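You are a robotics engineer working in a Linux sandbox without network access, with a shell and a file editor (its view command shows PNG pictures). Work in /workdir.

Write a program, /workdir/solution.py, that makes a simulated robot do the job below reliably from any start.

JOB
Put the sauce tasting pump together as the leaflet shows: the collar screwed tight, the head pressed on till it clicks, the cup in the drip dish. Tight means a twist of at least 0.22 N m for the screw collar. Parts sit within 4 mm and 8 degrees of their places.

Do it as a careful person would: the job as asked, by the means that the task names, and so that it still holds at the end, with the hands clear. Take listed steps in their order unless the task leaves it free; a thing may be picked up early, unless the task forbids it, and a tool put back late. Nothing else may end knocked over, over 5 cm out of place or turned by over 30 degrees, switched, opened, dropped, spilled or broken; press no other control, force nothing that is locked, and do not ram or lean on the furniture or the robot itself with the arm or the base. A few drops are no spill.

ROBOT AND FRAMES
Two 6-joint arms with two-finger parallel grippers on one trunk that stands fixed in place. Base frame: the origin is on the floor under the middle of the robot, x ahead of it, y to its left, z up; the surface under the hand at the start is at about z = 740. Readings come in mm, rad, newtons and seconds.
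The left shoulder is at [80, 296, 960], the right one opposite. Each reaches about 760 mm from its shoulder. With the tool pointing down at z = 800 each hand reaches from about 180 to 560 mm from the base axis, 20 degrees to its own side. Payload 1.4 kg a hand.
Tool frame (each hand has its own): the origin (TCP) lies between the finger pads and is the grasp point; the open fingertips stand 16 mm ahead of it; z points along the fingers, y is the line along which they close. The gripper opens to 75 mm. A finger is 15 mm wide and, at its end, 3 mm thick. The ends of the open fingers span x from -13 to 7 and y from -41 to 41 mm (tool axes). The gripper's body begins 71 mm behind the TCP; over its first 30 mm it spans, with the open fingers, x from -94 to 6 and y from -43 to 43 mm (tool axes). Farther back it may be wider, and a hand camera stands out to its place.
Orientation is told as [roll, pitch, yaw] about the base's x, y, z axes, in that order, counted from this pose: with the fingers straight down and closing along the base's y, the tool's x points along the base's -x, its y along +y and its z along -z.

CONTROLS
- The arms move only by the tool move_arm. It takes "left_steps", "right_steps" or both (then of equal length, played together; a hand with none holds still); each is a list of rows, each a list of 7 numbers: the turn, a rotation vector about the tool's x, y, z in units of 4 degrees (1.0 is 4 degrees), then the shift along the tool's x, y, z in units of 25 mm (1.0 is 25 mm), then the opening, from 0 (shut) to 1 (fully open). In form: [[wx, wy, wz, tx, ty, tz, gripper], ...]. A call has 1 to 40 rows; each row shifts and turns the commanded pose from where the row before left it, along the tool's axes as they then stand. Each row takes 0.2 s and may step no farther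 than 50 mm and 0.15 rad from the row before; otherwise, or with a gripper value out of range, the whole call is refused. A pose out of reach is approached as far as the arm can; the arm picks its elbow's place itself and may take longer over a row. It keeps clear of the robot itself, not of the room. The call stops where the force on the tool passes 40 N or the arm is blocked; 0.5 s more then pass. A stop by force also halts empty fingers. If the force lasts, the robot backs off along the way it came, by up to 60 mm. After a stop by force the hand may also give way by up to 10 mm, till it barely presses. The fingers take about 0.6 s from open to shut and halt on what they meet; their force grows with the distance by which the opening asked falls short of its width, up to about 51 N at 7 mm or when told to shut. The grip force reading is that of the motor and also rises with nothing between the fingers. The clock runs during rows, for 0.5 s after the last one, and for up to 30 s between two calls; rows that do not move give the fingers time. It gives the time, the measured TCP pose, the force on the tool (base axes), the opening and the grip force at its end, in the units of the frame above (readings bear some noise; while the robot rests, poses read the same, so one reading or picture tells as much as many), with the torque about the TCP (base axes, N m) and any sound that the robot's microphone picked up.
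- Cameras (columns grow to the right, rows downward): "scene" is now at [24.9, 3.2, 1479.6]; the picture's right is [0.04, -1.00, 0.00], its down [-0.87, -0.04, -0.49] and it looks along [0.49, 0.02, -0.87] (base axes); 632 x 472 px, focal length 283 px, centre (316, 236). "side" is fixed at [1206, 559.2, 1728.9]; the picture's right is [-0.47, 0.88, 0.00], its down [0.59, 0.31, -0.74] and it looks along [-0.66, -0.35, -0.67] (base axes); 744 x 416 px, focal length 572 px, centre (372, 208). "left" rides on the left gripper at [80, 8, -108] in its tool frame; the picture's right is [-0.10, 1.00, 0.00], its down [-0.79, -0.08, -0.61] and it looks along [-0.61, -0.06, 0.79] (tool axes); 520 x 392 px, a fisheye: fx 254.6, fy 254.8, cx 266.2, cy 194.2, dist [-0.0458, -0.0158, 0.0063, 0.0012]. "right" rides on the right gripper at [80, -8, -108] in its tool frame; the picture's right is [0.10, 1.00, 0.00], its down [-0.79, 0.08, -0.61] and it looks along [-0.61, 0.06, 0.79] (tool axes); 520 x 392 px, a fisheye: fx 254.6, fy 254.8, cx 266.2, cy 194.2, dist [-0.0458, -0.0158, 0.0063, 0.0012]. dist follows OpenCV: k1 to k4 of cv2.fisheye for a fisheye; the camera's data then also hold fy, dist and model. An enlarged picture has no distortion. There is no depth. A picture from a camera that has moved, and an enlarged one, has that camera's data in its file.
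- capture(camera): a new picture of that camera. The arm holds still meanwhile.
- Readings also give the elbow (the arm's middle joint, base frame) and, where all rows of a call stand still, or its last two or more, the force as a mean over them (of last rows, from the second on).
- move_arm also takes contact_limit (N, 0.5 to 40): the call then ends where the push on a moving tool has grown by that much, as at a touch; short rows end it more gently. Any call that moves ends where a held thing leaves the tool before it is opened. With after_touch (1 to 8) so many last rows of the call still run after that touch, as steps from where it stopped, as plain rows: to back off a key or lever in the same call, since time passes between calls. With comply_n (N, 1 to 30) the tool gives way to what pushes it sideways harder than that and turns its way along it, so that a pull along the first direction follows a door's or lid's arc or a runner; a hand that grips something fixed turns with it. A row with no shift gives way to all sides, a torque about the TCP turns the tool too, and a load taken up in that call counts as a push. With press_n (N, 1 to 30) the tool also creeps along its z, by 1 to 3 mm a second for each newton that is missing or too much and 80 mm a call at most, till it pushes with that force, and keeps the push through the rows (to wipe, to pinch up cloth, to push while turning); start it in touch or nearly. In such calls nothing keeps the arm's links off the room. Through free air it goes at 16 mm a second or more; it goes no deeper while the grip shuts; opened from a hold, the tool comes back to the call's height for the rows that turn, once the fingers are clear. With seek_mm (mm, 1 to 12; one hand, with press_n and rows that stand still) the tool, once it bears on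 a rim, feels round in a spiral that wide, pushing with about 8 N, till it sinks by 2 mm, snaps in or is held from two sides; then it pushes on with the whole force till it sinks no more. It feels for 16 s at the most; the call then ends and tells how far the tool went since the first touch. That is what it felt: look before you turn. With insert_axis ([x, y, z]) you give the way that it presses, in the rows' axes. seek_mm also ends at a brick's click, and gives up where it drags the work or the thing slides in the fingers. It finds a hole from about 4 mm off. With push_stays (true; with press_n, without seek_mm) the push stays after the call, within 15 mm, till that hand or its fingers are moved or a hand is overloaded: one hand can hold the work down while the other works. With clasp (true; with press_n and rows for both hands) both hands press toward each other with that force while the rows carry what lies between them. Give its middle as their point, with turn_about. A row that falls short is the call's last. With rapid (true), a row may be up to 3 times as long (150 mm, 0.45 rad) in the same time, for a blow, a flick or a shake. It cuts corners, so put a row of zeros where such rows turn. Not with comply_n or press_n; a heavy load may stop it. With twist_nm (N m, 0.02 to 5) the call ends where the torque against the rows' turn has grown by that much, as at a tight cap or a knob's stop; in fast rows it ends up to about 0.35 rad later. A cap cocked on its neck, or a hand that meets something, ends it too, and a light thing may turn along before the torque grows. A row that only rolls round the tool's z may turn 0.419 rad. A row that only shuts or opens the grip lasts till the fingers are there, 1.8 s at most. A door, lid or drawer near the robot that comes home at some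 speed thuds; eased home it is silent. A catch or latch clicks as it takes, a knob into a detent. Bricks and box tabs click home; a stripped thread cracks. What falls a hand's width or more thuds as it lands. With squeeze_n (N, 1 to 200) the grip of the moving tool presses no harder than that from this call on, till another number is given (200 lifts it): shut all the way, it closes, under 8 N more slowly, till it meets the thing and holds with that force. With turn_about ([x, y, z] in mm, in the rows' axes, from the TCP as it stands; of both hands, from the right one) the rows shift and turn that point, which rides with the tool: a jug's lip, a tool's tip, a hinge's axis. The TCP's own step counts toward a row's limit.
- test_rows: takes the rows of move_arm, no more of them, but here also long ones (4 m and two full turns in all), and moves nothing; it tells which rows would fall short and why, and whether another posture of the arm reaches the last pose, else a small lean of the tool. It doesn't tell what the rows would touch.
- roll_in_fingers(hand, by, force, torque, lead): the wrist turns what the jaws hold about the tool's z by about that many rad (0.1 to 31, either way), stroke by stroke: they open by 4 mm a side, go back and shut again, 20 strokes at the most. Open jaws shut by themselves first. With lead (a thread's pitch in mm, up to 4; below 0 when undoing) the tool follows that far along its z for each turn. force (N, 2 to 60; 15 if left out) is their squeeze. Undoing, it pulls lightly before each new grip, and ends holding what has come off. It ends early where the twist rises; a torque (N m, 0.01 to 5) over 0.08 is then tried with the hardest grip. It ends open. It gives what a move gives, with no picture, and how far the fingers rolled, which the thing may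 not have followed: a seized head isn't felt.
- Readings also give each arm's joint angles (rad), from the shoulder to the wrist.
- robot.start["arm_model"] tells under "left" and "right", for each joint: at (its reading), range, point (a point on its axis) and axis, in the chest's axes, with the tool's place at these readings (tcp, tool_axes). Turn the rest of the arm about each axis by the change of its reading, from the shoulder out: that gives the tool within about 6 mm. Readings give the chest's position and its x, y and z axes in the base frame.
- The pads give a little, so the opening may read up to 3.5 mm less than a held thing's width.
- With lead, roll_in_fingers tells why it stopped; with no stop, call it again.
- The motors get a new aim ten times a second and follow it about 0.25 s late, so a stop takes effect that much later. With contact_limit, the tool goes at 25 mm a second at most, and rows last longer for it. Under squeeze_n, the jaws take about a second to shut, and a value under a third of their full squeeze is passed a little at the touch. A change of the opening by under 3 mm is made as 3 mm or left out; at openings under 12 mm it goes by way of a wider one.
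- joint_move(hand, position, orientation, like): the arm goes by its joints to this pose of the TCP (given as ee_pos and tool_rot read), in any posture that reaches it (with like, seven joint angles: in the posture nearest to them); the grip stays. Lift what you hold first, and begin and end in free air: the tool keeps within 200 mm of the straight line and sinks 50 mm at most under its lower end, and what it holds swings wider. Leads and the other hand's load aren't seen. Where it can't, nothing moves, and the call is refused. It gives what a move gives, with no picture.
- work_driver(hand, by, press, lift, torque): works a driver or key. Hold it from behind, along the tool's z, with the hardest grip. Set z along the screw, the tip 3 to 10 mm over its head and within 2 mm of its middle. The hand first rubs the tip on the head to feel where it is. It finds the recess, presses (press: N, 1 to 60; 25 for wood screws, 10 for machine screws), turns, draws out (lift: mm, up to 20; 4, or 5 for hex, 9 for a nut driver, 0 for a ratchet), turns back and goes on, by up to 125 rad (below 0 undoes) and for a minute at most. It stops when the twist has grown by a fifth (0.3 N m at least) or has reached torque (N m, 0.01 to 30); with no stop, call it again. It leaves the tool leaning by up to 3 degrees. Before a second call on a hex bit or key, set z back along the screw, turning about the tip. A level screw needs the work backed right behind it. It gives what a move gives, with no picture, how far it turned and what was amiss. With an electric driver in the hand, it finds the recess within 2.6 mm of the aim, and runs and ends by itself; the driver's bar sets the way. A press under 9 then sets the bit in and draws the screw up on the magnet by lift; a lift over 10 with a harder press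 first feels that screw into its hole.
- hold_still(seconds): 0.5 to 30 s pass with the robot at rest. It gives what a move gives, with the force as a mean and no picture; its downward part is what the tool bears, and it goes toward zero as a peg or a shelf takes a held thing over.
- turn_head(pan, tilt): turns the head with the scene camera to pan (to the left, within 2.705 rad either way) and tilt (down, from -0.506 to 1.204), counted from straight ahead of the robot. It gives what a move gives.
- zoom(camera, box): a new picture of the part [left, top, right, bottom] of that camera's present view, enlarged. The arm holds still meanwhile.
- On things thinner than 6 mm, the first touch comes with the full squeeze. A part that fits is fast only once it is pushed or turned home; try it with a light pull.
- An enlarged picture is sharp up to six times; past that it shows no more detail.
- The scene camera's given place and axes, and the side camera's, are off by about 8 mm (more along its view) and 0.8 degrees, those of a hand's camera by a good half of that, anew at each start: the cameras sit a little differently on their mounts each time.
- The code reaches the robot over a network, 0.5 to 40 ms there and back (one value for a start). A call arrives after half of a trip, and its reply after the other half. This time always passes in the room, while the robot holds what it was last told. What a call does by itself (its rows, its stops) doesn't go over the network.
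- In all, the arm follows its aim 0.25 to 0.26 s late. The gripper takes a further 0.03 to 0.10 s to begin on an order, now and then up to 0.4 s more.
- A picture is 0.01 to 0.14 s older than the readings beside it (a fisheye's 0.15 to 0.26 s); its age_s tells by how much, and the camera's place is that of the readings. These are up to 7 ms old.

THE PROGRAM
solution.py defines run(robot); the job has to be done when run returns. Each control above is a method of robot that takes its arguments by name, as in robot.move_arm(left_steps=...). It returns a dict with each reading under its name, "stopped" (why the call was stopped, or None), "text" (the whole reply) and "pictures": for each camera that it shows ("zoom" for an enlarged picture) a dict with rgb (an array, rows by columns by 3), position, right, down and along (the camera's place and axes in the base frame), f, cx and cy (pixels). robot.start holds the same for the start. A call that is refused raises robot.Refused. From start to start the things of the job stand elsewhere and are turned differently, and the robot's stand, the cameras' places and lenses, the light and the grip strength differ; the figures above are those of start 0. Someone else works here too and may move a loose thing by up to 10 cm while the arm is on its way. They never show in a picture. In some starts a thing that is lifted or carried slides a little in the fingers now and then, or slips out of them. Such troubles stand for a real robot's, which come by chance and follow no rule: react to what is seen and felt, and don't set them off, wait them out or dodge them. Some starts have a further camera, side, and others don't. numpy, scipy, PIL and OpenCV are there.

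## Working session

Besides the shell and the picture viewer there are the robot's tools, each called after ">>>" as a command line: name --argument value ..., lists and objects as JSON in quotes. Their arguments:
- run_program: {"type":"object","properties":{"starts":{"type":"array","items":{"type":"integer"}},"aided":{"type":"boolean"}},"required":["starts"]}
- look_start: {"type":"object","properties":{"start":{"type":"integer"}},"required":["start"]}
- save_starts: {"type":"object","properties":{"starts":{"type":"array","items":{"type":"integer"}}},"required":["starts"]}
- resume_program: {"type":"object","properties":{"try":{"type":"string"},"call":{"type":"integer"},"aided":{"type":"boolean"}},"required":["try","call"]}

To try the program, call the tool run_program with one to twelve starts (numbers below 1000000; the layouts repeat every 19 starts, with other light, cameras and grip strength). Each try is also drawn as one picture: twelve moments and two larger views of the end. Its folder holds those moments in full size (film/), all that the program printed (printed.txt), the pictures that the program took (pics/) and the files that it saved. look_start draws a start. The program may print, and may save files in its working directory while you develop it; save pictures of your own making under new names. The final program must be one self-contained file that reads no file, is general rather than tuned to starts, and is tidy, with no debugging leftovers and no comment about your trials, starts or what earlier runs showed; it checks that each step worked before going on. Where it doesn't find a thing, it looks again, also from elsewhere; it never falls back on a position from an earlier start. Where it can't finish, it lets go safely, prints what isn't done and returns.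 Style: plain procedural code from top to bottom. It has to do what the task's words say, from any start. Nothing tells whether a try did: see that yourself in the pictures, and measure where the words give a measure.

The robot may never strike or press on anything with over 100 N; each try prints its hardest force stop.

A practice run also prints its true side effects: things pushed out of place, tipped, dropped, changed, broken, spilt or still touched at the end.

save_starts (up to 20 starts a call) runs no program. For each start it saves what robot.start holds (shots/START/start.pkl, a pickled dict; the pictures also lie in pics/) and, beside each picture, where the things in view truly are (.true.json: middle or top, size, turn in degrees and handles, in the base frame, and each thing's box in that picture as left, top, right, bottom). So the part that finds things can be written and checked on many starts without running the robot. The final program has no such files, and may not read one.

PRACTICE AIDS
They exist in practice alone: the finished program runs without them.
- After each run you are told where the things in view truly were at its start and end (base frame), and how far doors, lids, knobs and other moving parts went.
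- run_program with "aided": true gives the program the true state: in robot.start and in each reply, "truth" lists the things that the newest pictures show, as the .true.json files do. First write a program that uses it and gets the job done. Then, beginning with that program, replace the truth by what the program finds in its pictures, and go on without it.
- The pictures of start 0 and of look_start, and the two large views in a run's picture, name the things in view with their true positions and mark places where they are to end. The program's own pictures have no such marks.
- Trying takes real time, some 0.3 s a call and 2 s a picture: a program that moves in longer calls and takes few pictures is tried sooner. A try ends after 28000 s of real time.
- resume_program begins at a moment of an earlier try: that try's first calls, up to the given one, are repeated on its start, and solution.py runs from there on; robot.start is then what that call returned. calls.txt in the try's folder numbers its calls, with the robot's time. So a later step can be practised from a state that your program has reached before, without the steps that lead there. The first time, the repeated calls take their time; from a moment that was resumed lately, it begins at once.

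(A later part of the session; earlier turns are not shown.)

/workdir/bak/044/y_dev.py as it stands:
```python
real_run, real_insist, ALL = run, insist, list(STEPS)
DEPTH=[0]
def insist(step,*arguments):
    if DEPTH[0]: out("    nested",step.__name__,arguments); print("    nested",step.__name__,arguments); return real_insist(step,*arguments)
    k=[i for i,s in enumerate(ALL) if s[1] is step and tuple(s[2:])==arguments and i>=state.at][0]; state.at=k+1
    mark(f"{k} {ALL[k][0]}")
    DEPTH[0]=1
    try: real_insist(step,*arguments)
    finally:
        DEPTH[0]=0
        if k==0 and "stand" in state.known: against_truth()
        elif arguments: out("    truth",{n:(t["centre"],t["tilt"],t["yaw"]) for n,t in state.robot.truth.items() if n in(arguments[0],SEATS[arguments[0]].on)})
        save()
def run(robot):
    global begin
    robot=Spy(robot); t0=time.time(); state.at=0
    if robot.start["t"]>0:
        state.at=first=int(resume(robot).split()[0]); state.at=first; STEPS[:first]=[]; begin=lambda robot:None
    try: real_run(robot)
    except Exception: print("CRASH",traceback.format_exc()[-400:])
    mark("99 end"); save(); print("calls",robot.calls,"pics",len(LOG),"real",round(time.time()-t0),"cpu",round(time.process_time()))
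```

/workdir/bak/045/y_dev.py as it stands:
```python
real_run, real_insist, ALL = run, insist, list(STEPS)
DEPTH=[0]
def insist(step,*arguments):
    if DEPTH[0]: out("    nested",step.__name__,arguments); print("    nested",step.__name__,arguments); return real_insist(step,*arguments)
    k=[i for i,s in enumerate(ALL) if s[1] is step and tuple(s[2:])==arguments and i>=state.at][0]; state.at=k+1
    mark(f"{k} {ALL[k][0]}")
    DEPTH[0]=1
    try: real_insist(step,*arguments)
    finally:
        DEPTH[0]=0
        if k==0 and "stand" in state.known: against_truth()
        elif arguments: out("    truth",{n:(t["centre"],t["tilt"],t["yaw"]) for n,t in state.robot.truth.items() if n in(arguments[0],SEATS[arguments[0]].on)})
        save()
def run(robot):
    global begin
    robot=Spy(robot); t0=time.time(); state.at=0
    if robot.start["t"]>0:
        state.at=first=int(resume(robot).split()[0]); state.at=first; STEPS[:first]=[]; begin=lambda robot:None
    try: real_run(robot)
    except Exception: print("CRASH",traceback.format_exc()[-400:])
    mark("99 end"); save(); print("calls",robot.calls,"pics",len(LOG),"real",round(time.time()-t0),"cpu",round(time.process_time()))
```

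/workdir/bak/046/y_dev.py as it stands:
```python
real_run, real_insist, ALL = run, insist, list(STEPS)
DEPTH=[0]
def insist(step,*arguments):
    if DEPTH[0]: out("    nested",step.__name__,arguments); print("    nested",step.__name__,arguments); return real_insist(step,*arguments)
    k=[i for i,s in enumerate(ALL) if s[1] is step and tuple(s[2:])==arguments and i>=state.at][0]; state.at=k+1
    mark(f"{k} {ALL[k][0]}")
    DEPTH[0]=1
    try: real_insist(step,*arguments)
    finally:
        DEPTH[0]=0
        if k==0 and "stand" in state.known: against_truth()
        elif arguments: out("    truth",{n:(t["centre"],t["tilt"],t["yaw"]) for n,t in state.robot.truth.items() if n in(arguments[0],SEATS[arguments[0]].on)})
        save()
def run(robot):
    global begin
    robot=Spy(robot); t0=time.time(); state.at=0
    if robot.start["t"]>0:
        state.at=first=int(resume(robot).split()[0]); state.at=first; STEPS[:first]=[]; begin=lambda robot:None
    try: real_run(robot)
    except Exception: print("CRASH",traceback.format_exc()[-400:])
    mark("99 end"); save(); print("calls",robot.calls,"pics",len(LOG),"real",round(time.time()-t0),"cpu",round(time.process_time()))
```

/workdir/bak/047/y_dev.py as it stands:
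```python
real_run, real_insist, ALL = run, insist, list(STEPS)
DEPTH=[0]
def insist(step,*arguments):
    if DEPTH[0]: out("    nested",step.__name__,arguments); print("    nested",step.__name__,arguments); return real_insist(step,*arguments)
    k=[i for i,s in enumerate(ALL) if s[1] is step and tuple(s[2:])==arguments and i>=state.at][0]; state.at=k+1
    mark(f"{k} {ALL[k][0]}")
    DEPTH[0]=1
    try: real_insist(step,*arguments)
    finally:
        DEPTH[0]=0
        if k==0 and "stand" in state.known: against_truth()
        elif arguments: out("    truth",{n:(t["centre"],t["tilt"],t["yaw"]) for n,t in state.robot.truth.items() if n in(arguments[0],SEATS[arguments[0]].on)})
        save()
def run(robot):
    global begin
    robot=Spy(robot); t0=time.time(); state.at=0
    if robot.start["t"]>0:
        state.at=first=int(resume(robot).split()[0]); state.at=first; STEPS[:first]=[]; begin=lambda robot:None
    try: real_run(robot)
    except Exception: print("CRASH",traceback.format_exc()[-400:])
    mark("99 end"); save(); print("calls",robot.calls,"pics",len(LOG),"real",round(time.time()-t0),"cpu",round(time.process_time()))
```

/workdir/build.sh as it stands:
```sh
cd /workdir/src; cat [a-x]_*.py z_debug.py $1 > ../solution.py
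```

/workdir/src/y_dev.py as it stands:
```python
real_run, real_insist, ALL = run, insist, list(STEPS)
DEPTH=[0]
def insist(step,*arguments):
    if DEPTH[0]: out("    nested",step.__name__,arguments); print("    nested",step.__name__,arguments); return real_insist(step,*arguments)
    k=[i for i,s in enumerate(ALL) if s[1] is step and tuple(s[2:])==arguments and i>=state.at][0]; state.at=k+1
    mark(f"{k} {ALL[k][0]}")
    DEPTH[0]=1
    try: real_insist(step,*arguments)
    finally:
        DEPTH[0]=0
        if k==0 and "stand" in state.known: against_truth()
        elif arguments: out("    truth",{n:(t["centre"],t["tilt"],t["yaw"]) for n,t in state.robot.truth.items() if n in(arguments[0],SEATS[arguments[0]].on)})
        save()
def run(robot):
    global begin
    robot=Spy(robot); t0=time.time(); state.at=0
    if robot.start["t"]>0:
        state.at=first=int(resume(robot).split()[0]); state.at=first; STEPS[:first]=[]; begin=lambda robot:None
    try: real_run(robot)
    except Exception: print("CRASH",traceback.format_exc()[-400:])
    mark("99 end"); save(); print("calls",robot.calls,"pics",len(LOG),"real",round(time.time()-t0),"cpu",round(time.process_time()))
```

```bash
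cd /workdir && cat src/k_job.py src/i_hand.py
```

```text
# ---------------------------------------------------------------- the job

def recover():
    """After a mishap: takes the push out of the arms, lifts a part that is still held, and frees the empty hands."""
    for name, hand in list(state.held.items()):
        with suppress(Trouble):
            relax(hand)
            if name in state.fitted or (name == "head" and state.clicked):
                let_go(name)
            elif still_held(name):
                lift_clear(name)
            else:
                fell_on_seat = over_seat(name)
                forget(name)
                state.fallen.add(name)
                if fell_on_seat:
                    assume(name, seat_of(name), spread(3, 3, 3, 5))
    for hand in SIDE:
        if hand not in state.held.values():
            with suppress(Trouble):
                relax(hand)
                if state.squeezing[hand]:
                    loosen_grip(hand)
                if norm(joints_now(hand) - PARKED) > 0.2:
                    withdraw(hand, 50)


def insist(step, *arguments):
    """Carries out a step, and again after a mishap."""
    for tries_left in reversed(range(20 if step is install else 4)):
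        try:
            return step(*arguments)
        except Trouble as trouble:
            note("TROUBLE", trouble)
            recover()
            if not tries_left:
                raise GivenUp(trouble)


def put_aside(name):
    """Sets a held part down on a free stretch of the table, in one of its usual rests or else as it hangs."""
    for rest in [rest for rest in RESTS[name] if rest[2] != -1] + [rest_with(name, pose_of(name)[2, :3])]:
        with suppress(NoWay):
            return set_down(name, np.vstack([turned_copies(name, place) for place in free_places(name, [rest])[:300]]))
    raise Trouble(f"the {name} cannot be put down")


def move_aside(name):
    """Takes a part to a free stretch of the table, if a hand can get at it."""
    if name not in state.held:
        if name not in state.known:
            check_table(name)
        plan = best_carry(name, picks(name, pose_of(name)), free_places(name, RESTS[name])[:100], 15)
        if not plan:
            return
        close_on(name, plan)
        lift_clear(name)
    put_aside(name)


def make_room(name):
    """After several failures: puts a part down, moves what may have been in its way, and gets it off an edge."""
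    if name in state.held:
        put_aside(name)
    if over_seat(name):
        return
    if name == "collar":
        with suppress(GivenUp):
            insist(straighten, "barrel")
    check_table(name)
    balls = part_balls(name, pose_of(name))
    for other in [other for other in SEATS if other in state.known and other not in (name, *state.fitted)]:
        theirs = [(pose_of(other) @ T, half, corner) for T, half, corner in HULLS[other]]
        if distance_to(theirs, balls[:, :3], balls[:, 3]) < 12:
            insist(move_aside, other)
    plan = plan_rake(name)
    if plan:
        rake_out(name, plan)


def secure_ball():
    """Moves the ball to the open table if it lies so near the board's edge that a jolt would send it rolling."""
    if "ball" not in state.held:
        check_table("barrel")
        if "ball" not in state.known or not brink(pose_of("ball")).any():
            return
    move_aside("ball")


def start_over(name):
    """Finds the part that has gone from beneath this one, and fits both again."""
    beneath, state.tries = BENEATH[name], 0
    forget(beneath)
    state.fitted.remove(beneath)
    state.fallen.add(beneath)
    for step, part in ((check_table, beneath), (move_aside, name), (install, beneath), (install, name)):
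        insist(step, part)


def install(name):
    """Gets a part from wherever it is into its seat, and sees that it sits there."""
    state.tries += 1
    if state.tries % 3 == 0:
        make_room(name)
    seated = is_seated(name)
    if not seated:
        if name not in state.held:
            fetch(name)
        fit_part(name)
    if state.tries > 1 and name in BENEATH and not inspect(BENEATH[name]):
        return start_over(name)
    if not (seated or is_seated(name)):
        raise Trouble(f"the {name} does not sit right")
    state.fitted.append(name)
    state.tries = 0
    if name in ("jar", "barrel", "dish", "cup"):
        settle_upright(name, seat_of(name)[2, 3])


def line_up_spout():
    """Sets the head and the cup straight till the cup is seen to need no more of it."""
    for _ in range(3):
        straighten("head")
        if not straighten("cup"):
            break


def begin(robot):
    state.robot, state.lenses = robot, robot.start["pictures"]
    state.known, state.doubt = {}, np.zeros((SLOTS["leaflet"][-1] + 1,) * 2)
    state.joints, state.width, state.aim, state.grip = {}, {}, {}, {hand: 1.0 for hand in SIDE}
    state.rest, state.mistaken, state.last_seen, state.fallen = {}, [], {}, set()
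    state.squeezing = {hand: False for hand in SIDE}
    state.held, state.finder, state.fitted, state.failed, state.clicked, state.tries = {}, {}, [], [], False, 0
    for hand in SIDE:
        assume(hand, ERROR_MEANS.copy(), np.diag(ERROR_SIZES ** 2))
    take_reply(robot.start)


STEPS = [("the look round", survey),
         ("the jar in the stand", install, "jar"),
         ("the ball kept from rolling", secure_ball),
         ("the barrel in the jar", install, "barrel"),
         ("the ball in the barrel", install, "ball"),
         ("the spring in the barrel", install, "spring"),
         ("the piston in the barrel", install, "piston"),
         ("the barrel in the middle of the jar", straighten, "barrel"),
         ("the collar on the jar", install, "collar"),
         ("the collar screwed tight", screw_collar),
         ("the head clicked on", install, "head"),
         ("the head upright", straighten, "head"),
         ("the dish in its frame", install, "dish"),
         ("the cup in the dish", install, "cup"),
         ("the spout over the cup", line_up_spout)]


def run(robot):
    begin(robot)
    for k, (label, step, *arguments) in enumerate(STEPS):
        try:
            insist(step, *arguments)
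        except Exception as trouble:
            note("FAILED", traceback.format_exc())
            print(f"Not done: {label} ({trouble})")
            if step in (survey, install, screw_collar):
                print("Not begun:", "; ".join(later[0] for later in STEPS[k + 1:]) or "nothing")
                break
    for release in (put_aside, let_go):
        for name in list(state.held):
            with suppress(Trouble):
                release(name)
    for hand in [*SIDE] * 2:
        with suppress(Trouble):
            travel(hand, PARKED)


# ---------------------------------------------------------------- taking and setting down

def slip_allowance(name):
    """How a held part may have slid in the fingers since it was seen."""
    root = lever(spot(state.known[name]) - [0, 0, 8]) * [1 * DEG, 4 * DEG, 2 * DEG, 2, 0.5, 2]
    return root @ root.T


def follow_slide(view, name):
    """Tries how a held part may have slid and swung in the fingers, and takes over what fits the view clearly better."""
    tool = apparent(view, state.held[name])
    turn = np.kron(np.eye(2), tool[:3, :3])
    cov = 2 * turn @ slip_allowance(name) @ turn.T + spread(0.3, 0.3, 0.3, 0.3)
    slips = [shift(*(slide * way + 8 * UP)) @ spin("y", swing * DEG) @ shift(z=-8) for slide in range(0, 29, 7)
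             for way in (UP, -tool[2, :3] * [1, 0, 1]) for swing in (0, -12, 12, -24, 24, -36, 36)]
    fits = [sight(view, name, tool @ slip @ state.known[name], cov) for slip in slips[7:]]
    best = max(fits, key=lambda fit: fit.quality * min(fit.share + 0.7, 1))
    note("slide", best.quality, fits[0].quality, motion_between(state.known[name], inv(tool) @ best.T) / ([DEG] * 3 + [1] * 3))
    if best.quality > max(fits[0].quality, good_fit(name)) + 0.1:
        state.known[name] = inv(tool) @ best.T
        loosen(name, 3 * slip_allowance(name))
    return recognise(view, name, slip_allowance(name))


def still_held(name):
    """Whether a part is seen or felt between the fingers."""
    hand = state.held[name]
    if state.width[hand] < min(state.hold.least - 1, 4):
        return False
    view = photograph(hand, middle_of(name), size_of(name) + 22)
    if recognise(view, name, slip_allowance(name), strict=0.1) or follow_slide(view, name):
        return True
    command("hold_still", seconds=2)
    return state.width[hand] > 4


def close_on(name, plan):
    """Closes the fingers on a part by the planned grasp, looking at it on the way down."""
    hand, state.hold = plan.hand, plan.hold
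    set_fingers(hand, plan.hold.opening)
    travel(OTHER[hand], PARKED)
    travel(hand, solve_joints(hand, shift(z=LIFT) @ pose_of(name) @ plan.grasp))
    look_about(hand, middle_of(name), name)
    for height in (LIFT, 35, 14):
        reach(hand, shift(z=height) @ pose_of(name) @ plan.grasp, 1.0)
        view = photograph(hand, middle_of(name), size_of(name) + 10 + height / 3)
        lenience = 0.06 * (height < LIFT) + 0.02 * np.clip(state.tries - 2, 0, 5)
        if recognise(view, name, nudge_allowance(name, height / 20), strict=-lenience) is False:
            if not over_seat(name):
                point = middle_of(name)
                state.mistaken.append((name, state.rest.get(name)))
                forget(name)
                locate(name, [photograph(hand, point, 130)])
            raise Trouble(f"the {name} is not where it was")
        if pick_costs(name, hand, plan.hold, (pose_of(name) @ plan.grasp)[None], obstacles()) > 2 * HOPELESS:
            raise Trouble(f"the fingers have no room at the {name}")
    reach(hand, shift(z=12) @ pose_of(name) @ plan.grasp)
    if name == "ball":
        lower(hand, shift(z=3) @ pose_of(name) @ plan.grasp)
        set_fingers(hand, 16)
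    missing = lower(hand, pose_of(name) @ plan.grasp)
    note("take: missing", missing, "lag", lag(hand)[3:])
    if missing > 4 + (name == "ball"):
        raise Trouble(f"the fingers do not get down to the {name}")
    if -lag(hand)[5] > 5:
        shove(hand, -0.6 * lag(hand))
    elif missing < -1.5:
        reach(hand, pose_of(name) @ plan.grasp, 1.0)
    recognise(photograph(hand, middle_of(name), size_of(name) + 10), name)
    set_fingers(hand, 0, plan.hold.squeeze)
    note("width", state.width[hand], "force", state.reply[hand + "_grip_force"])
    if not plan.hold.least < state.width[hand] < plan.hold.width + 3:
        raise Trouble(f"the fingers missed the {name}")
    held = inv(tool_now(hand)) @ pose_of(name)
    note("grasp off", motion_between(EYE, held @ plan.grasp) / ([DEG] * 3 + [1] * 3))
    state.held[name] = hand
    state.fallen.discard(name)
    assume(name, shift(y=-spot(held @ plan.grasp)[1]) @ held, np.zeros((6, 6)))
    loosen(name, slip_allowance(name) + spread(1.5, 1.5, 0.3, 0.3, [0, 0, 8] - spot(held)))


def over_seat(name):
    return name in state.known and norm((middle_of(name) - spot(seat_of(name), *MIDDLES[name]))[:2]) < 25


def lift_clear(name):
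    """Lifts a held part clear of the table, or of its seat."""
    to_hover = seat_of(name)[2, 3] + SEATS[name].fall + SEATS[name].entry + HOVER - pose_of(name)[2, 3]
    rise(state.held[name], max(to_hover if over_seat(name) else TABLE + LIFT + 20 - middle_of(name)[2], 5))


def loosen_grip(hand):
    set_fingers(hand, max(state.width[hand] + RELEASE, state.hold.width + RELEASE - 1, 14))


def let_go(name):
    hand, T = state.held[name], pose_of(name)
    relax(hand)
    loosen_grip(hand)
    forget(name)
    assume(name, T, spread(2, 2, 2, 2, T[:3, :3] @ MIDDLES[name]))
    withdraw(hand, 50)


def easiest_goal(name, goals, entry):
    """The one of these poses to which the hand can bring its part most easily as it holds it now."""
    hand = state.held[name]
    costs = seating_costs(name, hand, state.hold, goals @ inv(state.known[name]), entry, obstacles())
    note("goal cost", costs.min())
    if costs.min() > HOPELESS:
        raise NoWay(f"the {name} lies badly in the fingers")
    return goals[costs.argmin()]


def hover(name, goals, entry):
    """Brings a held part high over the easiest of these poses and sees how it lies in the fingers. Returns that pose."""
    hand, goal = state.held[name], easiest_goal(name, goals, entry)
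    q = solve_joints(hand, shift(z=entry + HOVER + np.array([24, 12, 0])) @ goal @ inv(state.known[name]))
    easy = (joint_slack(hand, q) > 0.03) & (clearance(hand, q, hand_balls(state.width[hand]), obstacles(), PARKED) > 12)
    travel(OTHER[hand], PARKED)
    travel(hand, q[np.argmax([*easy[:2], True])])
    if not still_held(name):
        raise Trouble(f"the {name} slipped away")
    return easiest_goal(name, goal[None], entry)


def set_down(name, places):
    """Puts a held part on the table at one of these places."""
    hand, goal = state.held[name], hover(name, places, 15)
    reach(hand, shift(z=15) @ goal @ inv(state.known[name]))
    lower(hand, shift(z=-4) @ goal @ inv(state.known[name]))
    let_go(name)
    state.finder[name] = "scene"
    if not recognise(photograph(hand, middle_of(name), size_of(name) + 25), name, nudge_allowance(name, 4)):
        forget(name)


def rake_out(name, plan):
    """Pushes a part away from the edge that it lies against, with the shut fingertips."""
    hand = plan.hand
    set_fingers(hand, 0)
    travel(OTHER[hand], PARKED)
    travel(hand, solve_joints(hand, shift(z=LIFT) @ pose_of(name) @ plan.grasp))
    look_about(hand, middle_of(name), name)
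    for height in (LIFT, 35, 14):
        reach(hand, shift(z=height) @ pose_of(name) @ plan.grasp, 1.0)
        recognise(photograph(hand, middle_of(name), size_of(name) + 10 + height / 3), name, nudge_allowance(name, 1))
    reach(hand, shift(z=8) @ pose_of(name) @ plan.grasp)
    lower(hand, shift(z=-3) @ pose_of(name) @ plan.grasp, 2, 4)
    shove(hand, np.r_[0, 0, 0, RAKE * plan.way] - 0.5 * lag(hand), 3)
    relax(hand)
    withdraw(hand, 50)
    check_table(name)


def fetch(name):
    """Gets a part into a hand that can fit it, by way of another place on the table if need be."""
    for _ in range(4):
        if over_seat(name) and not maybe_askew(name):
            park()
        else:
            check_table(name)
        plan, direct = plan_carry(name)
        note("plan", plan.hand, direct, plan.cost, plan.hold.width, np.degrees(np.arccos(-(pose_of(name) @ plan.grasp)[2, 2])))
        state.failed.append((name, plan.hand, pose_of(name) @ plan.grasp))
        close_on(name, plan)
        lift_clear(name)
        if not still_held(name):
            raise Trouble(f"the {name} slipped away")
        if direct:
            return
        set_down(name, turned_copies(name, plan.goal))
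    raise Trouble(f"the {name} cannot be turned to suit its seat")


# ---------------------------------------------------------------- fitting

def find_again(view, name, allowance):
    return recognise(view, name, allowance) or recognise(view, name, 16 * allowance, strict=0.05)


def watch(name, cameras, point):
    """Measures by sight how a held part stands to the things that it goes onto.

    If the second camera does not bear out what the first makes of the part, they try it the other way round.
    """
    views, marks, seen = [photograph(camera, point, 70) for camera in cameras], LANDMARKS.get(name, [SEATS[name].on]), set()
    for view in views:
        for mark in marks:
            look = find_again if mark == marks[0] and mark not in seen else recognise
            if look(view, mark, None if mark in seen else nudge_allowance(mark, 0.5)):
                seen.add(mark)
    known, doubt, outcomes = state.known, state.doubt, []
    for first, second in (views, views[::-1]):
        state.known, state.doubt = dict(known), doubt.copy()
        found = find_again(first, name, slip_allowance(name))
        confirmed = recognise(second, name) if found else find_again(second, name, slip_allowance(name))
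        outcomes.append((bool(found) + bool(confirmed), state.known, state.doubt))
        if not found or confirmed is not False:
            break
    sightings, state.known, state.doubt = max(outcomes, key=lambda outcome: outcome[0])
    return sightings and seen


def tool_over_seat(name, turn, height):
    """The tool's pose that holds a part so high over its place of release; the collar starts over the piston's stem."""
    T = shift(z=SEATS[name].fall + height) @ seat_of(name) @ turn
    if name == "collar" and height > 20:
        T[:2, 3] = spot(pose_of("piston"), z=66)[:2]
    return T @ inv(state.known[name])


def post_observer(name, turn, point):
    """Brings the free hand's camera to where it sees a point from the side. Returns the cameras that look on."""
    hand = state.held[name]
    own = unit((point - spot(camera_now(hand))) * [1, 1, 0])
    directions = carry(spin("z", np.radians([55, 90, 125, -55, -90, -125])), [own - 0.5 * UP])[:, 0]
    coming = [solve_joints(hand, tool_over_seat(name, turn, h)) for h in (SEATS[name].entry / 2, -STROKE * (name == "head"))]
    with suppress(NoWay):
        look_from(OTHER[hand], point, directions, 170, 20, coming)
        return hand, OTHER[hand]
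    return hand, "scene"


def press_head():
    """Pushes the head straight down till it clicks; the soft arm pushes the harder the farther its aim is ahead."""
    hand = state.held["head"]
    set_fingers(hand, 0, 199)
    start = tool_now(hand)
    while not state.clicked and -lag(hand)[5] < 120 and state.reply[hand + "_contact_force"][2] < 36:
        motion, trail = 0.9 * way_to(hand, shift(z=tool_now(hand)[2, 3] - start[2, 3]) @ start), lag(hand)
        shove(hand, motion + 5 * (trail / -trail[5] if -trail[5] > 14 else np.r_[0, 0, 0, -UP]))
    note("press", lag(hand)[3:], state.reply[hand + "_contact_force"], state.clicked)
    for _ in range(8):
        if norm(lag(hand)[3:]) > 5:
            shove(hand, -0.6 * lag(hand))
    if not state.clicked:
        raise Trouble("the head does not click")


def line_up(name, turn, cameras, point, heights):
    """Holds a part at these heights in turn till both cameras see it right over its seat."""
    hand = state.held[name]
    for k, height in enumerate(heights):
        reach(hand, tool_over_seat(name, turn, height), 0.5)
        if not watch(name, cameras, point):
            raise Trouble(f"the {name} cannot be lined up with the {SEATS[name].on}")
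        off = motion_between(pose_of(name), tool_over_seat(name, turn, height) @ state.known[name])
        note("off", off / ([DEG] * 3 + [1] * 3))
        if k and norm(off[3:5]) < 0.7 and norm(off[:3]) < 2 * DEG:
            break
    reach(hand, tool_over_seat(name, turn, heights[-1] - 1), 0.4)


def fit_part(name):
    """Brings a held part over its seat, lines it up by sight, lowers it till it bears and lets go."""
    hand, place = state.held[name], SEATS[name]
    if name == "collar":
        assume("piston", seat_of("piston"), spread(2, 2, 1, 1.5))
    turn = inv(shift(z=place.fall) @ seat_of(name)) @ hover(name, release_poses(name), place.entry)
    mouth = spot(seat_of(name)) + (place.fall + place.entry) * UP
    cameras = post_observer(name, turn, mouth + 10 * UP)
    line_up(name, turn, cameras, mouth + 10 * UP, place.entry + np.array([HOVER, 7, 5, 5, 5]))
    if name == "collar":
        if lower(hand, tool_over_seat(name, turn, 21)) > 1:
            raise Trouble("the collar does not pass over the piston's stem")
        line_up(name, turn, cameras, spot(seat_of(name), z=15), (14, 11, 11))
    if name == "cup":
        line_up(name, turn, cameras, mouth, (3, 3, 3))
    lower(hand, tool_over_seat(name, turn, -place.sink))
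    note("fit: lag", lag(hand)[3:])
    watch(name, cameras, mouth if place.fall or name == "head" else mouth - 0.3 * place.entry * UP)
    off = motion_between(shift(z=place.fall) @ seat_of(name) @ turn, pose_of(name))
    note("fit: off", off / ([DEG] * 3 + [1] * 3))
    if off[5] > {"head": 12.5, "ball": 6, "spring": 10}.get(name, place.slack + 1) or norm(off[3:5]) > 7:
        raise Trouble(f"the {name} is stuck short of its seat")
    if name == "head":
        press_head()
    let_go(name)


def inspect(name, *others):
    """Looks at a fitted part and at what it sits on from two sides, or down the barrel. Returns whether it is there."""
    base, sightings, sunk = "collar" if name == "head" else SEATS[name].on, 0, SEATS[name].fall > 0
    loosen(base, nudge_allowance(base, 3 if sunk else 0.7))
    for attempt, hand in enumerate([*SIDE] * 2):
        point = spot(pose_of(base), z=105) if sunk or name == "barrel" else middle_of(name)
        direction = (0, 0, -1) if sunk else (0.7 - 0.25 * attempt * (attempt > 1), -0.7 * SIDE[hand], -0.7)
        with suppress(NoWay):
            if sunk:
                travel(OTHER[hand], PARKED)
            look_from(hand, point, [direction], 150 if sunk else 190)
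            view = photograph(hand, point, 35 if sunk else 60 if name == "barrel" else 85)
            recognise(view, base)
            if sunk:
                assume(name, seat_of(name), spread(2, 30, 1.2, 1.5))
                sightings += bool(recognise(view, name, strict=0.3 if name == "ball" else 0.08))
            else:
                seen = recognise(view, name) or recognise(view, name, spread(5, 5, 4, 8))
                sightings += bool(seen and (name == "cup" or colour_share(view, name, apparent(view, name)) > 0.35))
            for other in others:
                recognise(view, other)
        if sightings == 2 - sunk:
            break
    return sightings > 0


def is_seated(name):
    """Whether a part is seen to sit right; the head is on once it has clicked."""
    if name in state.held or not over_seat(name):
        return False
    if name == "head" and state.clicked:
        return True
    if not inspect(name):
        forget(name)
        return False
    off, place = inv(seat_of(name)) @ pose_of(name), SEATS[name]
    note("in seat", motion_between(EYE, off) / ([DEG] * 3 + [1] * 3))
    lenience = 1 + max(state.tries - 3, 0) / 8
    return (name != "head" and abs(spot(off, *MIDDLES[name])[2] - MIDDLES[name][2]) < place.slack
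            and norm(spot(off)[:2]) < (2.5 * lenience if name == "collar" else 7)
            and off[2, 2] > np.cos(place.lean * (lenience if name == "collar" else 1)))


def straight_pose(name):
    """Where a fitted part would stand in the very middle of its seat, the head upright with its spout to the dish."""
    T = pose_of(name)
    if name == "head":
        return axes(np.r_[spot(pose_of("collar"))[:2], T[2, 3]], -pose_of("stand")[:3, 0], UP)
    height = 100 if name == "barrel" else 0
    return shift(*(spot(seat_of(name), z=height) - spot(T, z=height))[:2]) @ T


def straighten(name):
    """Slides the barrel or the cup to the middle of its seat, or sets the head straight. Returns whether it had to."""
    limit = {"barrel": 1.2, "cup": 2.6, "head": 2.0}[name]
    for attempt in range(4):
        loosen(name, nudge_allowance(name, 2) + spread(2 * (name == "head"), 0, 0, 0))
        if not inspect(name):
            assume(name, seat_of(name), spread(3, 3, 3, 2))
            raise Trouble(f"the {name} is no longer in its place")
        goal = straight_pose(name)
        off = motion_between(pose_of(name), goal)
        note("misplaced", name, off / ([DEG] * 3 + [1] * 3))
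        if max(norm(off[3:]), norm(off[:3]) / (2 * DEG)) < limit * (1 + 0.25 * attempt):
            return attempt > 0
        plan = best_carry(name, picks(name, pose_of(name)), goal[None], 0)
        if not plan:
            raise Trouble(f"no hand can set the {name} straight")
        plan.grasp = shift(z=2.5 * (name == "barrel")) @ plan.grasp
        close_on(name, plan)
        for lift in (2, -1):
            recognise(photograph(plan.hand, middle_of(name), size_of(name) + 22), name, strict=0.1)
            reach(plan.hand, shift(z=lift * (name != "head")) @ straight_pose(name) @ inv(state.known[name]), 0.4)
        let_go(name)
    raise Trouble(f"the {name} does not stay straight")
```

```bash
cd /workdir && sh build.sh y_dev.py
```

```text
(no output)
```

>>> run_program --starts '[200,201,202,203,204,205,206,207,208,209,210,211]'

```text
start 200: the program ran to its end; ended at 1823 s after 1641 calls; force stops 0; side effects: none; picture: runs/062_start200/film.png
truly, at the start (base frame, mm): square pump jar middle [385.0, -275.0, 792.0], turned 171.0 degrees; pump barrel middle [426.0, 308.0, 753.0], turned -123.0 degrees; valve ball middle [354.0, 329.0, 746.0], turned -30.0 degrees; pump spring middle [370.0, 51.0, 758.0], turned -119.0 degrees; pump piston middle [292.0, 100.0, 781.0], turned -78.0 degrees; drip dish middle [369.0, -409.0, 748.0], turned -36.0 degrees; tasting cup middle [505.0, -211.0, 758.0], turned 39.0 degrees; screw collar middle [605.0, -195.0, 754.0], turned 134.0 degrees; pump head middle [242.0, 188.0, 756.0], turned 122.0 degrees; drying board middle [320.0, 195.0, 767.0], turned -90.0 degrees; pump stand middle [358.0, -50.0, 760.0], turned -90.0 degrees; pump leaflet middle [558.0, 163.0, 873.0], turned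 -89.0 degrees
truly, at the end (base frame, mm): square pump jar middle [390.0, -50.0, 802.0], turned 180.0 degrees; pump barrel middle [389.0, -50.0, 813.0], turned 49.0 degrees; valve ball middle [389.0, -50.0, 815.0], turned -153.0 degrees; pump spring middle [391.0, -49.0, 832.0], turned -148.0 degrees; pump piston middle [389.0, -50.0, 883.0], turned -94.0 degrees; drip dish middle [318.0, -50.0, 758.0], turned 90.0 degrees; tasting cup middle [317.0, -48.0, 772.0], turned -96.0 degrees; screw collar middle [390.0, -50.0, 858.0], turned 140.0 degrees; pump head middle [360.0, -50.0, 920.0], turned -90.0 degrees; drying board middle [320.0, 195.0, 767.0], turned -90.0 degrees; pump leaflet middle [558.0, 163.0, 873.0], turned -89.0 degrees
    1136 TROUBLE the fingers do not get down to the head
calls 1641 pics 283 real 1789 cpu 334

start 201: the program ran to its end; ended at 2908 s after 2497 calls; force stops 0; side effects: none; picture: runs/062_start201/film.png
truly, at the start (base frame, mm): square pump jar middle [579.0, -314.0, 792.0], turned 1.0 degrees; pump barrel middle [398.0, 317.0, 761.0], turned 52.0 degrees; valve ball middle [574.0, -24.0, 746.0], turned -3.0 degrees; pump spring middle [285.0, 79.0, 758.0], turned -24.0 degrees; pump piston middle [441.0, 171.0, 781.0], turned 131.0 degrees; drip dish middle [339.0, -183.0, 748.0], turned -151.0 degrees; tasting cup middle [336.0, -89.0, 758.0], turned -100.0 degrees; screw collar middle [597.0, -147.0, 754.0], turned -13.0 degrees; pump head middle [380.0, 456.0, 756.0], turned 106.0 degrees; drying board middle [415.0, 224.0, 767.0], turned -91.0 degrees; pump stand middle [458.0, 0.0, 760.0], turned -90.0 degrees; pump leaflet middle [664.0, 240.0, 873.0], turned -90.0 degrees
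truly, at the end (base frame, mm): square pump jar middle [491.0, 0.0, 802.0], turned -91.0 degrees; pump barrel middle [490.0, 1.0, 813.0], turned 130.0 degrees; valve ball middle [490.0, 1.0, 815.0], turned -18.0 degrees; pump spring middle [490.0, 1.0, 832.0], turned 43.0 degrees; pump piston middle [491.0, 1.0, 883.0], turned 117.0 degrees; drip dish middle [418.0, -1.0, 758.0], turned -90.0 degrees; tasting cup middle [418.0, -2.0, 772.0], turned -87.0 degrees; screw collar middle [491.0, 0.0, 858.0], turned -8.0 degrees; pump head middle [462.0, 1.0, 920.0], turned -90.0 degrees; drying board middle [415.0, 224.0, 767.0], turned -91.0 degrees
    93 TROUBLE the jar is not where it was
    327 TROUBLE the right arm was stopped: stopped in row 10 (right hand): the held thing left the tool; the commanded pose is now the measured one
    385 TROUBLE the right arm was stopped: stopped in row 8 (right hand): the held thing left the tool; the commanded pose is now the measured one
    1219 TROUBLE the barrel does not stay straight
    1394 TROUBLE the collar does not sit right
    1922 TROUBLE the right hand met something
    2134 TROUBLE the right arm was stopped: stopped in row 1 (right hand): the held thing left the tool; the commanded pose is now the measured one
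    2150 TROUBLE the dish lies badly in the fingers
    2161 TROUBLE the dish slipped away
    2255 TROUBLE the dish is nowhere to be seen
    2342 TROUBLE the dish is nowhere to be seen
calls 2497 pics 449 real 2187 cpu 381

start 202: the program ran to its end; ended at 1875 s after 1649 calls; force stops 0; side effects: none; picture: runs/062_start202/film.png
truly, at the start (base frame, mm): square pump jar middle [402.0, -422.0, 792.0], turned 1.0 degrees; pump barrel middle [428.0, 273.0, 757.0], turned -56.0 degrees; valve ball middle [427.0, 17.0, 746.0], turned -164.0 degrees; pump spring middle [315.0, 33.0, 766.0], turned 20.0 degrees; pump piston middle [468.0, 319.0, 773.0], turned 58.0 degrees; drip dish middle [398.0, -305.0, 748.0], turned -18.0 degrees; tasting cup middle [612.0, -270.0, 758.0], turned -81.0 degrees; screw collar middle [252.0, -104.0, 754.0], turned -66.0 degrees; pump head middle [290.0, 326.0, 756.0], turned -36.0 degrees; drying board middle [370.0, 145.0, 767.0], turned -90.0 degrees; pump stand middle [408.0, -100.0, 760.0], turned -90.0 degrees; pump leaflet middle [609.0, 111.0, 873.0], turned -88.0 degrees
truly, at the end (base frame, mm): square pump jar middle [441.0, -100.0, 802.0], turned 90.0 degrees; pump barrel middle [440.0, -100.0, 813.0], turned 124.0 degrees; valve ball middle [440.0, -100.0, 815.0], turned -141.0 degrees; pump spring middle [441.0, -99.0, 832.0], turned -19.0 degrees; pump piston middle [440.0, -100.0, 884.0], turned -3.0 degrees; drip dish middle [368.0, -101.0, 758.0], turned 90.0 degrees; tasting cup middle [369.0, -99.0, 772.0], turned 175.0 degrees; screw collar middle [441.0, -100.0, 858.0], turned -136.0 degrees; pump head middle [410.0, -100.0, 919.0], turned -90.0 degrees; drying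 board middle [370.0, 145.0, 767.0], turned -90.0 degrees
    199 TROUBLE the barrel is not where it was
    1112 TROUBLE the head is not where it was
    1261 TROUBLE the head cannot be lined up with the piston
calls 1649 pics 306 real 1719 cpu 297

start 203: the program ran to its end; ended at 1606 s after 1541 calls; force stops 0; side effects: none; picture: runs/062_start203/film.png
truly, at the start (base frame, mm): square pump jar middle [208.0, -260.0, 792.0], turned 27.0 degrees; pump barrel middle [196.0, 245.0, 753.0], turned 27.0 degrees; valve ball middle [199.0, 128.0, 746.0], turned 92.0 degrees; pump spring middle [362.0, 253.0, 766.0], turned -39.0 degrees; pump piston middle [228.0, 45.0, 773.0], turned -118.0 degrees; drip dish middle [270.0, -363.0, 748.0], turned -24.0 degrees; tasting cup middle [372.0, -323.0, 758.0], turned -139.0 degrees; screw collar middle [221.0, -125.0, 754.0], turned -6.0 degrees; pump head middle [337.0, 435.0, 756.0], turned -90.0 degrees; drying board middle [331.0, 221.0, 767.0], turned -84.0 degrees; pump stand middle [358.0, 0.0, 760.0], turned -90.0 degrees; pump leaflet middle [566.0, 226.0, 873.0], turned -89.0 degrees
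truly, at the end (base frame, mm): square pump jar middle [391.0, -1.0, 802.0], turned 0.0 degrees; pump barrel middle [391.0, -1.0, 813.0], turned 22.0 degrees; valve ball middle [391.0, -1.0, 815.0], turned -43.0 degrees; pump spring middle [390.0, -1.0, 832.0], turned 12.0 degrees; pump piston middle [391.0, -1.0, 883.0], turned 132.0 degrees; drip dish middle [318.0, 0.0, 758.0], turned 90.0 degrees; tasting cup middle [319.0, 1.0, 772.0], turned -123.0 degrees; screw collar middle [391.0, -1.0, 858.0], turned 164.0 degrees; pump head middle [362.0, -1.0, 920.0], turned -90.0 degrees; drying board middle [331.0, 221.0, 767.0], turned -84.0 degrees; pump leaflet middle [566.0, 226.0, 873.0], turned -89.0 degrees
calls 1541 pics 265 real 1428 cpu 169

start 204: the program ran to its end; ended at 1680 s after 1652 calls; force stops 0; side effects: none; picture: runs/062_start204/film.png
truly, at the start (base frame, mm): square pump jar middle [606.0, -179.0, 792.0], turned 78.0 degrees; pump barrel middle [470.0, 285.0, 761.0], turned -106.0 degrees; valve ball middle [301.0, -103.0, 746.0], turned -23.0 degrees; pump spring middle [319.0, -59.0, 758.0], turned 180.0 degrees; pump piston middle [323.0, 253.0, 773.0], turned 141.0 degrees; drip dish middle [493.0, -233.0, 748.0], turned 15.0 degrees; tasting cup middle [550.0, -329.0, 758.0], turned 124.0 degrees; screw collar middle [321.0, -400.0, 754.0], turned 105.0 degrees; pump head middle [380.0, 207.0, 764.0], turned 156.0 degrees; drying board middle [425.0, 244.0, 767.0], turned -92.0 degrees; pump stand middle [458.0, -50.0, 760.0], turned -90.0 degrees; pump leaflet middle [654.0, 210.0, 873.0], turned -92.0 degrees
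truly, at the end (base frame, mm): square pump jar middle [491.0, -49.0, 802.0], turned 90.0 degrees; pump barrel middle [491.0, -49.0, 813.0], turned -15.0 degrees; valve ball middle [491.0, -49.0, 815.0], turned -86.0 degrees; pump spring middle [492.0, -50.0, 832.0], turned 178.0 degrees; pump piston middle [491.0, -49.0, 883.0], turned 142.0 degrees; drip dish middle [418.0, -51.0, 758.0], turned 90.0 degrees; tasting cup middle [419.0, -52.0, 772.0], turned 152.0 degrees; screw collar middle [491.0, -49.0, 858.0], turned -6.0 degrees; pump head middle [462.0, -48.0, 920.0], turned -90.0 degrees; drying board middle [425.0, 244.0, 767.0], turned -92.0 degrees
    173 TROUBLE the jar is stuck short of its seat
calls 1652 pics 266 real 1494 cpu 166

start 205: the program ran to its end; ended at 1606 s after 1537 calls; force stops 0; side effects: none; picture: runs/062_start205/film.png
truly, at the start (base frame, mm): square pump jar middle [457.0, -152.0, 792.0], turned -81.0 degrees; pump barrel middle [347.0, 357.0, 761.0], turned -37.0 degrees; valve ball middle [272.0, 319.0, 754.0], turned -84.0 degrees; pump spring middle [321.0, 235.0, 766.0], turned 171.0 degrees; pump piston middle [274.0, -101.0, 773.0], turned 161.0 degrees; drip dish middle [335.0, -335.0, 748.0], turned 9.0 degrees; tasting cup middle [303.0, -197.0, 758.0], turned 7.0 degrees; screw collar middle [329.0, -130.0, 754.0], turned -176.0 degrees; pump head middle [350.0, 165.0, 764.0], turned 94.0 degrees; drying board middle [330.0, 259.0, 767.0], turned -88.0 degrees; pump stand middle [408.0, 0.0, 760.0], turned -90.0 degrees; pump leaflet middle [601.0, 277.0, 873.0], turned -89.0 degrees
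truly, at the end (base frame, mm): square pump jar middle [440.0, 0.0, 802.0], turned -91.0 degrees; pump barrel middle [440.0, 0.0, 813.0], turned -14.0 degrees; valve ball middle [440.0, 0.0, 815.0], turned 74.0 degrees; pump spring middle [441.0, -1.0, 832.0], turned -142.0 degrees; pump piston middle [439.0, 0.0, 884.0], turned 160.0 degrees; drip dish middle [368.0, -1.0, 758.0], turned 90.0 degrees; tasting cup middle [368.0, 0.0, 772.0], turned -128.0 degrees; screw collar middle [440.0, 0.0, 858.0], turned 173.0 degrees; pump head middle [409.0, 0.0, 919.0], turned -90.0 degrees; drying board middle [330.0, 259.0, 767.0], turned -88.0 degrees; pump leaflet middle [601.0, 277.0, 873.0], turned -89.0 degrees
calls 1537 pics 259 real 1453 cpu 176

start 206: the program ran to its end; ended at 2330 s after 2160 calls; force stops 0; side effects: none; picture: runs/062_start206/film.png
truly, at the start (base frame, mm): square pump jar middle [341.0, -101.0, 792.0], turned -49.0 degrees; pump barrel middle [366.0, 272.0, 756.0], turned 104.0 degrees; valve ball middle [443.0, 394.0, 754.0], turned 171.0 degrees; pump spring middle [368.0, 368.0, 758.0], turned 99.0 degrees; pump piston middle [365.0, 210.0, 748.0], turned 88.0 degrees; drip dish middle [542.0, -277.0, 748.0], turned -15.0 degrees; tasting cup middle [403.0, -249.0, 758.0], turned 8.0 degrees; screw collar middle [499.0, -183.0, 754.0], turned 22.0 degrees; pump head middle [557.0, 373.0, 764.0], turned 16.0 degrees; drying board middle [496.0, 288.0, 767.0], turned -83.0 degrees; pump stand middle [508.0, 0.0, 760.0], turned -90.0 degrees; pump leaflet middle [720.0, 246.0, 873.0], turned -90.0 degrees
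truly, at the end (base frame, mm): square pump jar middle [541.0, -1.0, 802.0], turned 0.0 degrees; pump barrel middle [541.0, -1.0, 813.0], turned 30.0 degrees; valve ball middle [541.0, -1.0, 815.0], turned -127.0 degrees; pump spring middle [540.0, -2.0, 832.0], turned -22.0 degrees; pump piston middle [540.0, -1.0, 884.0], turned -13.0 degrees; drip dish middle [469.0, -1.0, 758.0], turned -90.0 degrees; tasting cup middle [468.0, 0.0, 772.0], turned -103.0 degrees; screw collar middle [541.0, -1.0, 858.0], turned 42.0 degrees; pump head middle [510.0, -1.0, 919.0], turned -90.0 degrees; drying board middle [496.0, 288.0, 767.0], turned -83.0 degrees
    379 TROUBLE the barrel is stuck short of its seat
    1608 TROUBLE the dish is stuck short of its seat
    1676 TROUBLE the dish is stuck short of its seat
    1841 TROUBLE the dish does not sit right
calls 2160 pics 340 real 1956 cpu 320

start 207: the program ran to its end; ended at 1725 s after 1701 calls; force stops 0; side effects: none; picture: runs/062_start207/film.png
truly, at the start (base frame, mm): square pump jar middle [330.0, -150.0, 792.0], turned 25.0 degrees; pump barrel middle [277.0, 470.0, 753.0], turned -84.0 degrees; pump spring middle [255.0, 174.0, 758.0], turned -118.0 degrees; pump piston middle [263.0, 89.0, 773.0], turned -158.0 degrees; drip dish middle [249.0, -12.0, 748.0], turned 43.0 degrees; tasting cup middle [476.0, -274.0, 758.0], turned 71.0 degrees; screw collar middle [561.0, -195.0, 754.0], turned -118.0 degrees; pump head middle [394.0, 204.0, 762.0], turned 32.0 degrees; pump stand middle [408.0, 50.0, 760.0], turned -90.0 degrees; drying board middle [381.0, 310.0, 767.0], turned -88.0 degrees; pump leaflet middle [614.0, 290.0, 873.0], turned -90.0 degrees
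truly, at the end (base frame, mm): square pump jar middle [441.0, 49.0, 802.0], turned -90.0 degrees; pump barrel middle [441.0, 49.0, 813.0], turned 146.0 degrees; pump spring middle [442.0, 49.0, 832.0], turned -146.0 degrees; pump piston middle [440.0, 49.0, 884.0], turned 127.0 degrees; drip dish middle [368.0, 50.0, 758.0], turned -90.0 degrees; tasting cup middle [368.0, 51.0, 772.0], turned -33.0 degrees; screw collar middle [441.0, 49.0, 858.0], turned -82.0 degrees; pump head middle [410.0, 49.0, 919.0], turned -90.0 degrees; drying board middle [381.0, 310.0, 767.0], turned -88.0 degrees; pump leaflet middle [614.0, 290.0, 873.0], turned -90.0 degrees
    89 TROUBLE the jar is not where it was
calls 1701 pics 277 real 1541 cpu 175

start 208: the program ran to its end; ended at 1590 s after 1545 calls; force stops 0; side effects: none; picture: runs/062_start208/film.png
truly, at the start (base frame, mm): square pump jar middle [407.0, -136.0, 792.0], turned 163.0 degrees; pump barrel middle [342.0, 504.0, 753.0], turned 46.0 degrees; valve ball middle [474.0, 386.0, 746.0], turned 180.0 degrees; pump spring middle [326.0, 186.0, 758.0], turned -97.0 degrees; pump piston middle [406.0, 271.0, 781.0], turned -44.0 degrees; drip dish middle [597.0, -138.0, 748.0], turned -172.0 degrees; tasting cup middle [282.0, -71.0, 758.0], turned -96.0 degrees; screw collar middle [469.0, -249.0, 754.0], turned -18.0 degrees; pump head middle [249.0, 81.0, 756.0], turned 40.0 degrees; drying board middle [384.0, 342.0, 767.0], turned -87.0 degrees; pump stand middle [408.0, 50.0, 760.0], turned -90.0 degrees; pump leaflet middle [599.0, 189.0, 873.0], turned -90.0 degrees
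truly, at the end (base frame, mm): square pump jar middle [441.0, 51.0, 802.0], turned 90.0 degrees; pump barrel middle [440.0, 51.0, 813.0], turned -37.0 degrees; valve ball middle [440.0, 51.0, 815.0], turned -52.0 degrees; pump spring middle [439.0, 51.0, 832.0], turned -128.0 degrees; pump piston middle [440.0, 51.0, 884.0], turned 31.0 degrees; drip dish middle [369.0, 51.0, 758.0], turned -90.0 degrees; tasting cup middle [369.0, 52.0, 772.0], turned 113.0 degrees; screw collar middle [441.0, 51.0, 858.0], turned 47.0 degrees; pump head middle [410.0, 51.0, 919.0], turned -90.0 degrees; drying board middle [384.0, 342.0, 767.0], turned -87.0 degrees; pump leaflet middle [599.0, 189.0, 873.0], turned -90.0 degrees
    325 TROUBLE no hand can get at the ball
calls 1545 pics 261 real 1511 cpu 213

start 209: the program ran to its end; ended at 1561 s after 1564 calls; force stops 0; side effects: none; picture: runs/062_start209/film.png
truly, at the start (base frame, mm): square pump jar middle [346.0, -279.0, 792.0], turned 164.0 degrees; pump barrel middle [432.0, 206.0, 761.0], turned 148.0 degrees; valve ball middle [296.0, 395.0, 746.0], turned 151.0 degrees; pump spring middle [536.0, 251.0, 758.0], turned 106.0 degrees; pump piston middle [346.0, 345.0, 781.0], turned -146.0 degrees; drip dish middle [320.0, 47.0, 748.0], turned 77.0 degrees; tasting cup middle [528.0, -211.0, 758.0], turned -43.0 degrees; screw collar middle [654.0, -68.0, 754.0], turned -55.0 degrees; pump head middle [322.0, 196.0, 762.0], turned -109.0 degrees; pump stand middle [458.0, 50.0, 760.0], turned -90.0 degrees; drying board middle [420.0, 295.0, 767.0], turned -90.0 degrees
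truly, at the end (base frame, mm): square pump jar middle [490.0, 49.0, 802.0], turned 90.0 degrees; pump barrel middle [490.0, 50.0, 813.0], turned 2.0 degrees; pump spring middle [490.0, 49.0, 832.0], turned 87.0 degrees; pump piston middle [489.0, 50.0, 884.0], turned 62.0 degrees; drip dish middle [418.0, 50.0, 758.0], turned 90.0 degrees; tasting cup middle [418.0, 51.0, 772.0], turned 51.0 degrees; screw collar middle [490.0, 49.0, 858.0], turned 11.0 degrees; pump head middle [459.0, 51.0, 919.0], turned -91.0 degrees; drying board middle [420.0, 295.0, 767.0], turned -90.0 degrees; pump leaflet middle [668.0, 262.0, 873.0], turned -91.0 degrees
calls 1564 pics 258 real 1378 cpu 152

start 210: the program ran to its end; ended at 1957 s after 1857 calls; force stops 0; side effects: none; picture: runs/062_start210/film.png
truly, at the start (base frame, mm): square pump jar middle [462.0, -265.0, 792.0], turned 147.0 degrees; pump barrel middle [315.0, 197.0, 761.0], turned 48.0 degrees; valve ball middle [229.0, 81.0, 754.0], turned -109.0 degrees; pump spring middle [449.0, 135.0, 758.0], turned 19.0 degrees; pump piston middle [468.0, 27.0, 773.0], turned -121.0 degrees; drip dish middle [309.0, -334.0, 748.0], turned -25.0 degrees; tasting cup middle [542.0, -381.0, 758.0], turned 57.0 degrees; screw collar middle [570.0, -296.0, 754.0], turned 153.0 degrees; pump head middle [439.0, 338.0, 756.0], turned -174.0 degrees; drying board middle [311.0, 136.0, 767.0], turned -87.0 degrees
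truly, at the end (base frame, mm): square pump jar middle [441.0, -101.0, 802.0], turned 180.0 degrees; pump barrel middle [440.0, -101.0, 813.0], turned -10.0 degrees; valve ball middle [440.0, -101.0, 815.0], turned -56.0 degrees; pump spring middle [440.0, -102.0, 832.0], turned -57.0 degrees; pump piston middle [441.0, -101.0, 883.0], turned -121.0 degrees; drip dish middle [369.0, -100.0, 758.0], turned 90.0 degrees; tasting cup middle [368.0, -99.0, 772.0], turned -43.0 degrees; screw collar middle [441.0, -101.0, 858.0], turned -41.0 degrees; pump head middle [412.0, -101.0, 920.0], turned -90.0 degrees; drying board middle [311.0, 136.0, 767.0], turned -87.0 degrees
    996 TROUBLE the collar does not sit right
    1173 TROUBLE the collar is stuck short of its seat
    1179 TROUBLE the collar cannot be put down
calls 1857 pics 303 real 1659 cpu 202

start 211: the program ran to its end; ended at 2185 s after 2068 calls; force stops 0; side effects: none; picture: runs/062_start211/film.png
truly, at the start (base frame, mm): square pump jar middle [520.0, -61.0, 792.0], turned -114.0 degrees; pump barrel middle [410.0, 337.0, 753.0], turned -166.0 degrees; valve ball middle [249.0, 118.0, 746.0], turned -176.0 degrees; pump spring middle [209.0, 487.0, 758.0], turned -11.0 degrees; pump piston middle [244.0, -49.0, 773.0], turned 104.0 degrees; drip dish middle [233.0, -149.0, 748.0], turned 48.0 degrees; tasting cup middle [458.0, -203.0, 758.0], turned 176.0 degrees; screw collar middle [218.0, -265.0, 754.0], turned 87.0 degrees; pump head middle [401.0, 166.0, 756.0], turned 92.0 degrees; pump stand middle [358.0, 50.0, 760.0], turned -90.0 degrees; drying board middle [250.0, 277.0, 767.0], turned -98.0 degrees; pump leaflet middle [564.0, 290.0, 873.0],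 turned -90.0 degrees
truly, at the end (base frame, mm): square pump jar middle [391.0, 49.0, 802.0], turned 180.0 degrees; pump barrel middle [391.0, 49.0, 813.0], turned -162.0 degrees; valve ball middle [391.0, 49.0, 815.0], turned -117.0 degrees; pump spring middle [391.0, 50.0, 832.0], turned -9.0 degrees; pump piston middle [391.0, 49.0, 883.0], turned -173.0 degrees; drip dish middle [318.0, 50.0, 758.0], turned -91.0 degrees; tasting cup middle [317.0, 49.0, 772.0], turned 159.0 degrees; screw collar middle [391.0, 49.0, 858.0], turned 17.0 degrees; pump head middle [363.0, 49.0, 920.0], turned -90.0 degrees; drying board middle [250.0, 277.0, 767.0], turned -98.0 degrees; pump leaflet middle [564.0, 290.0, 873.0], turned -90.0 degrees
    242 TROUBLE the barrel lies badly in the fingers
    247 TROUBLE the barrel lies badly in the fingers
    969 TROUBLE the collar does not sit right
    1133 TROUBLE the collar does not sit right
calls 2068 pics 346 real 1835 cpu 257
```

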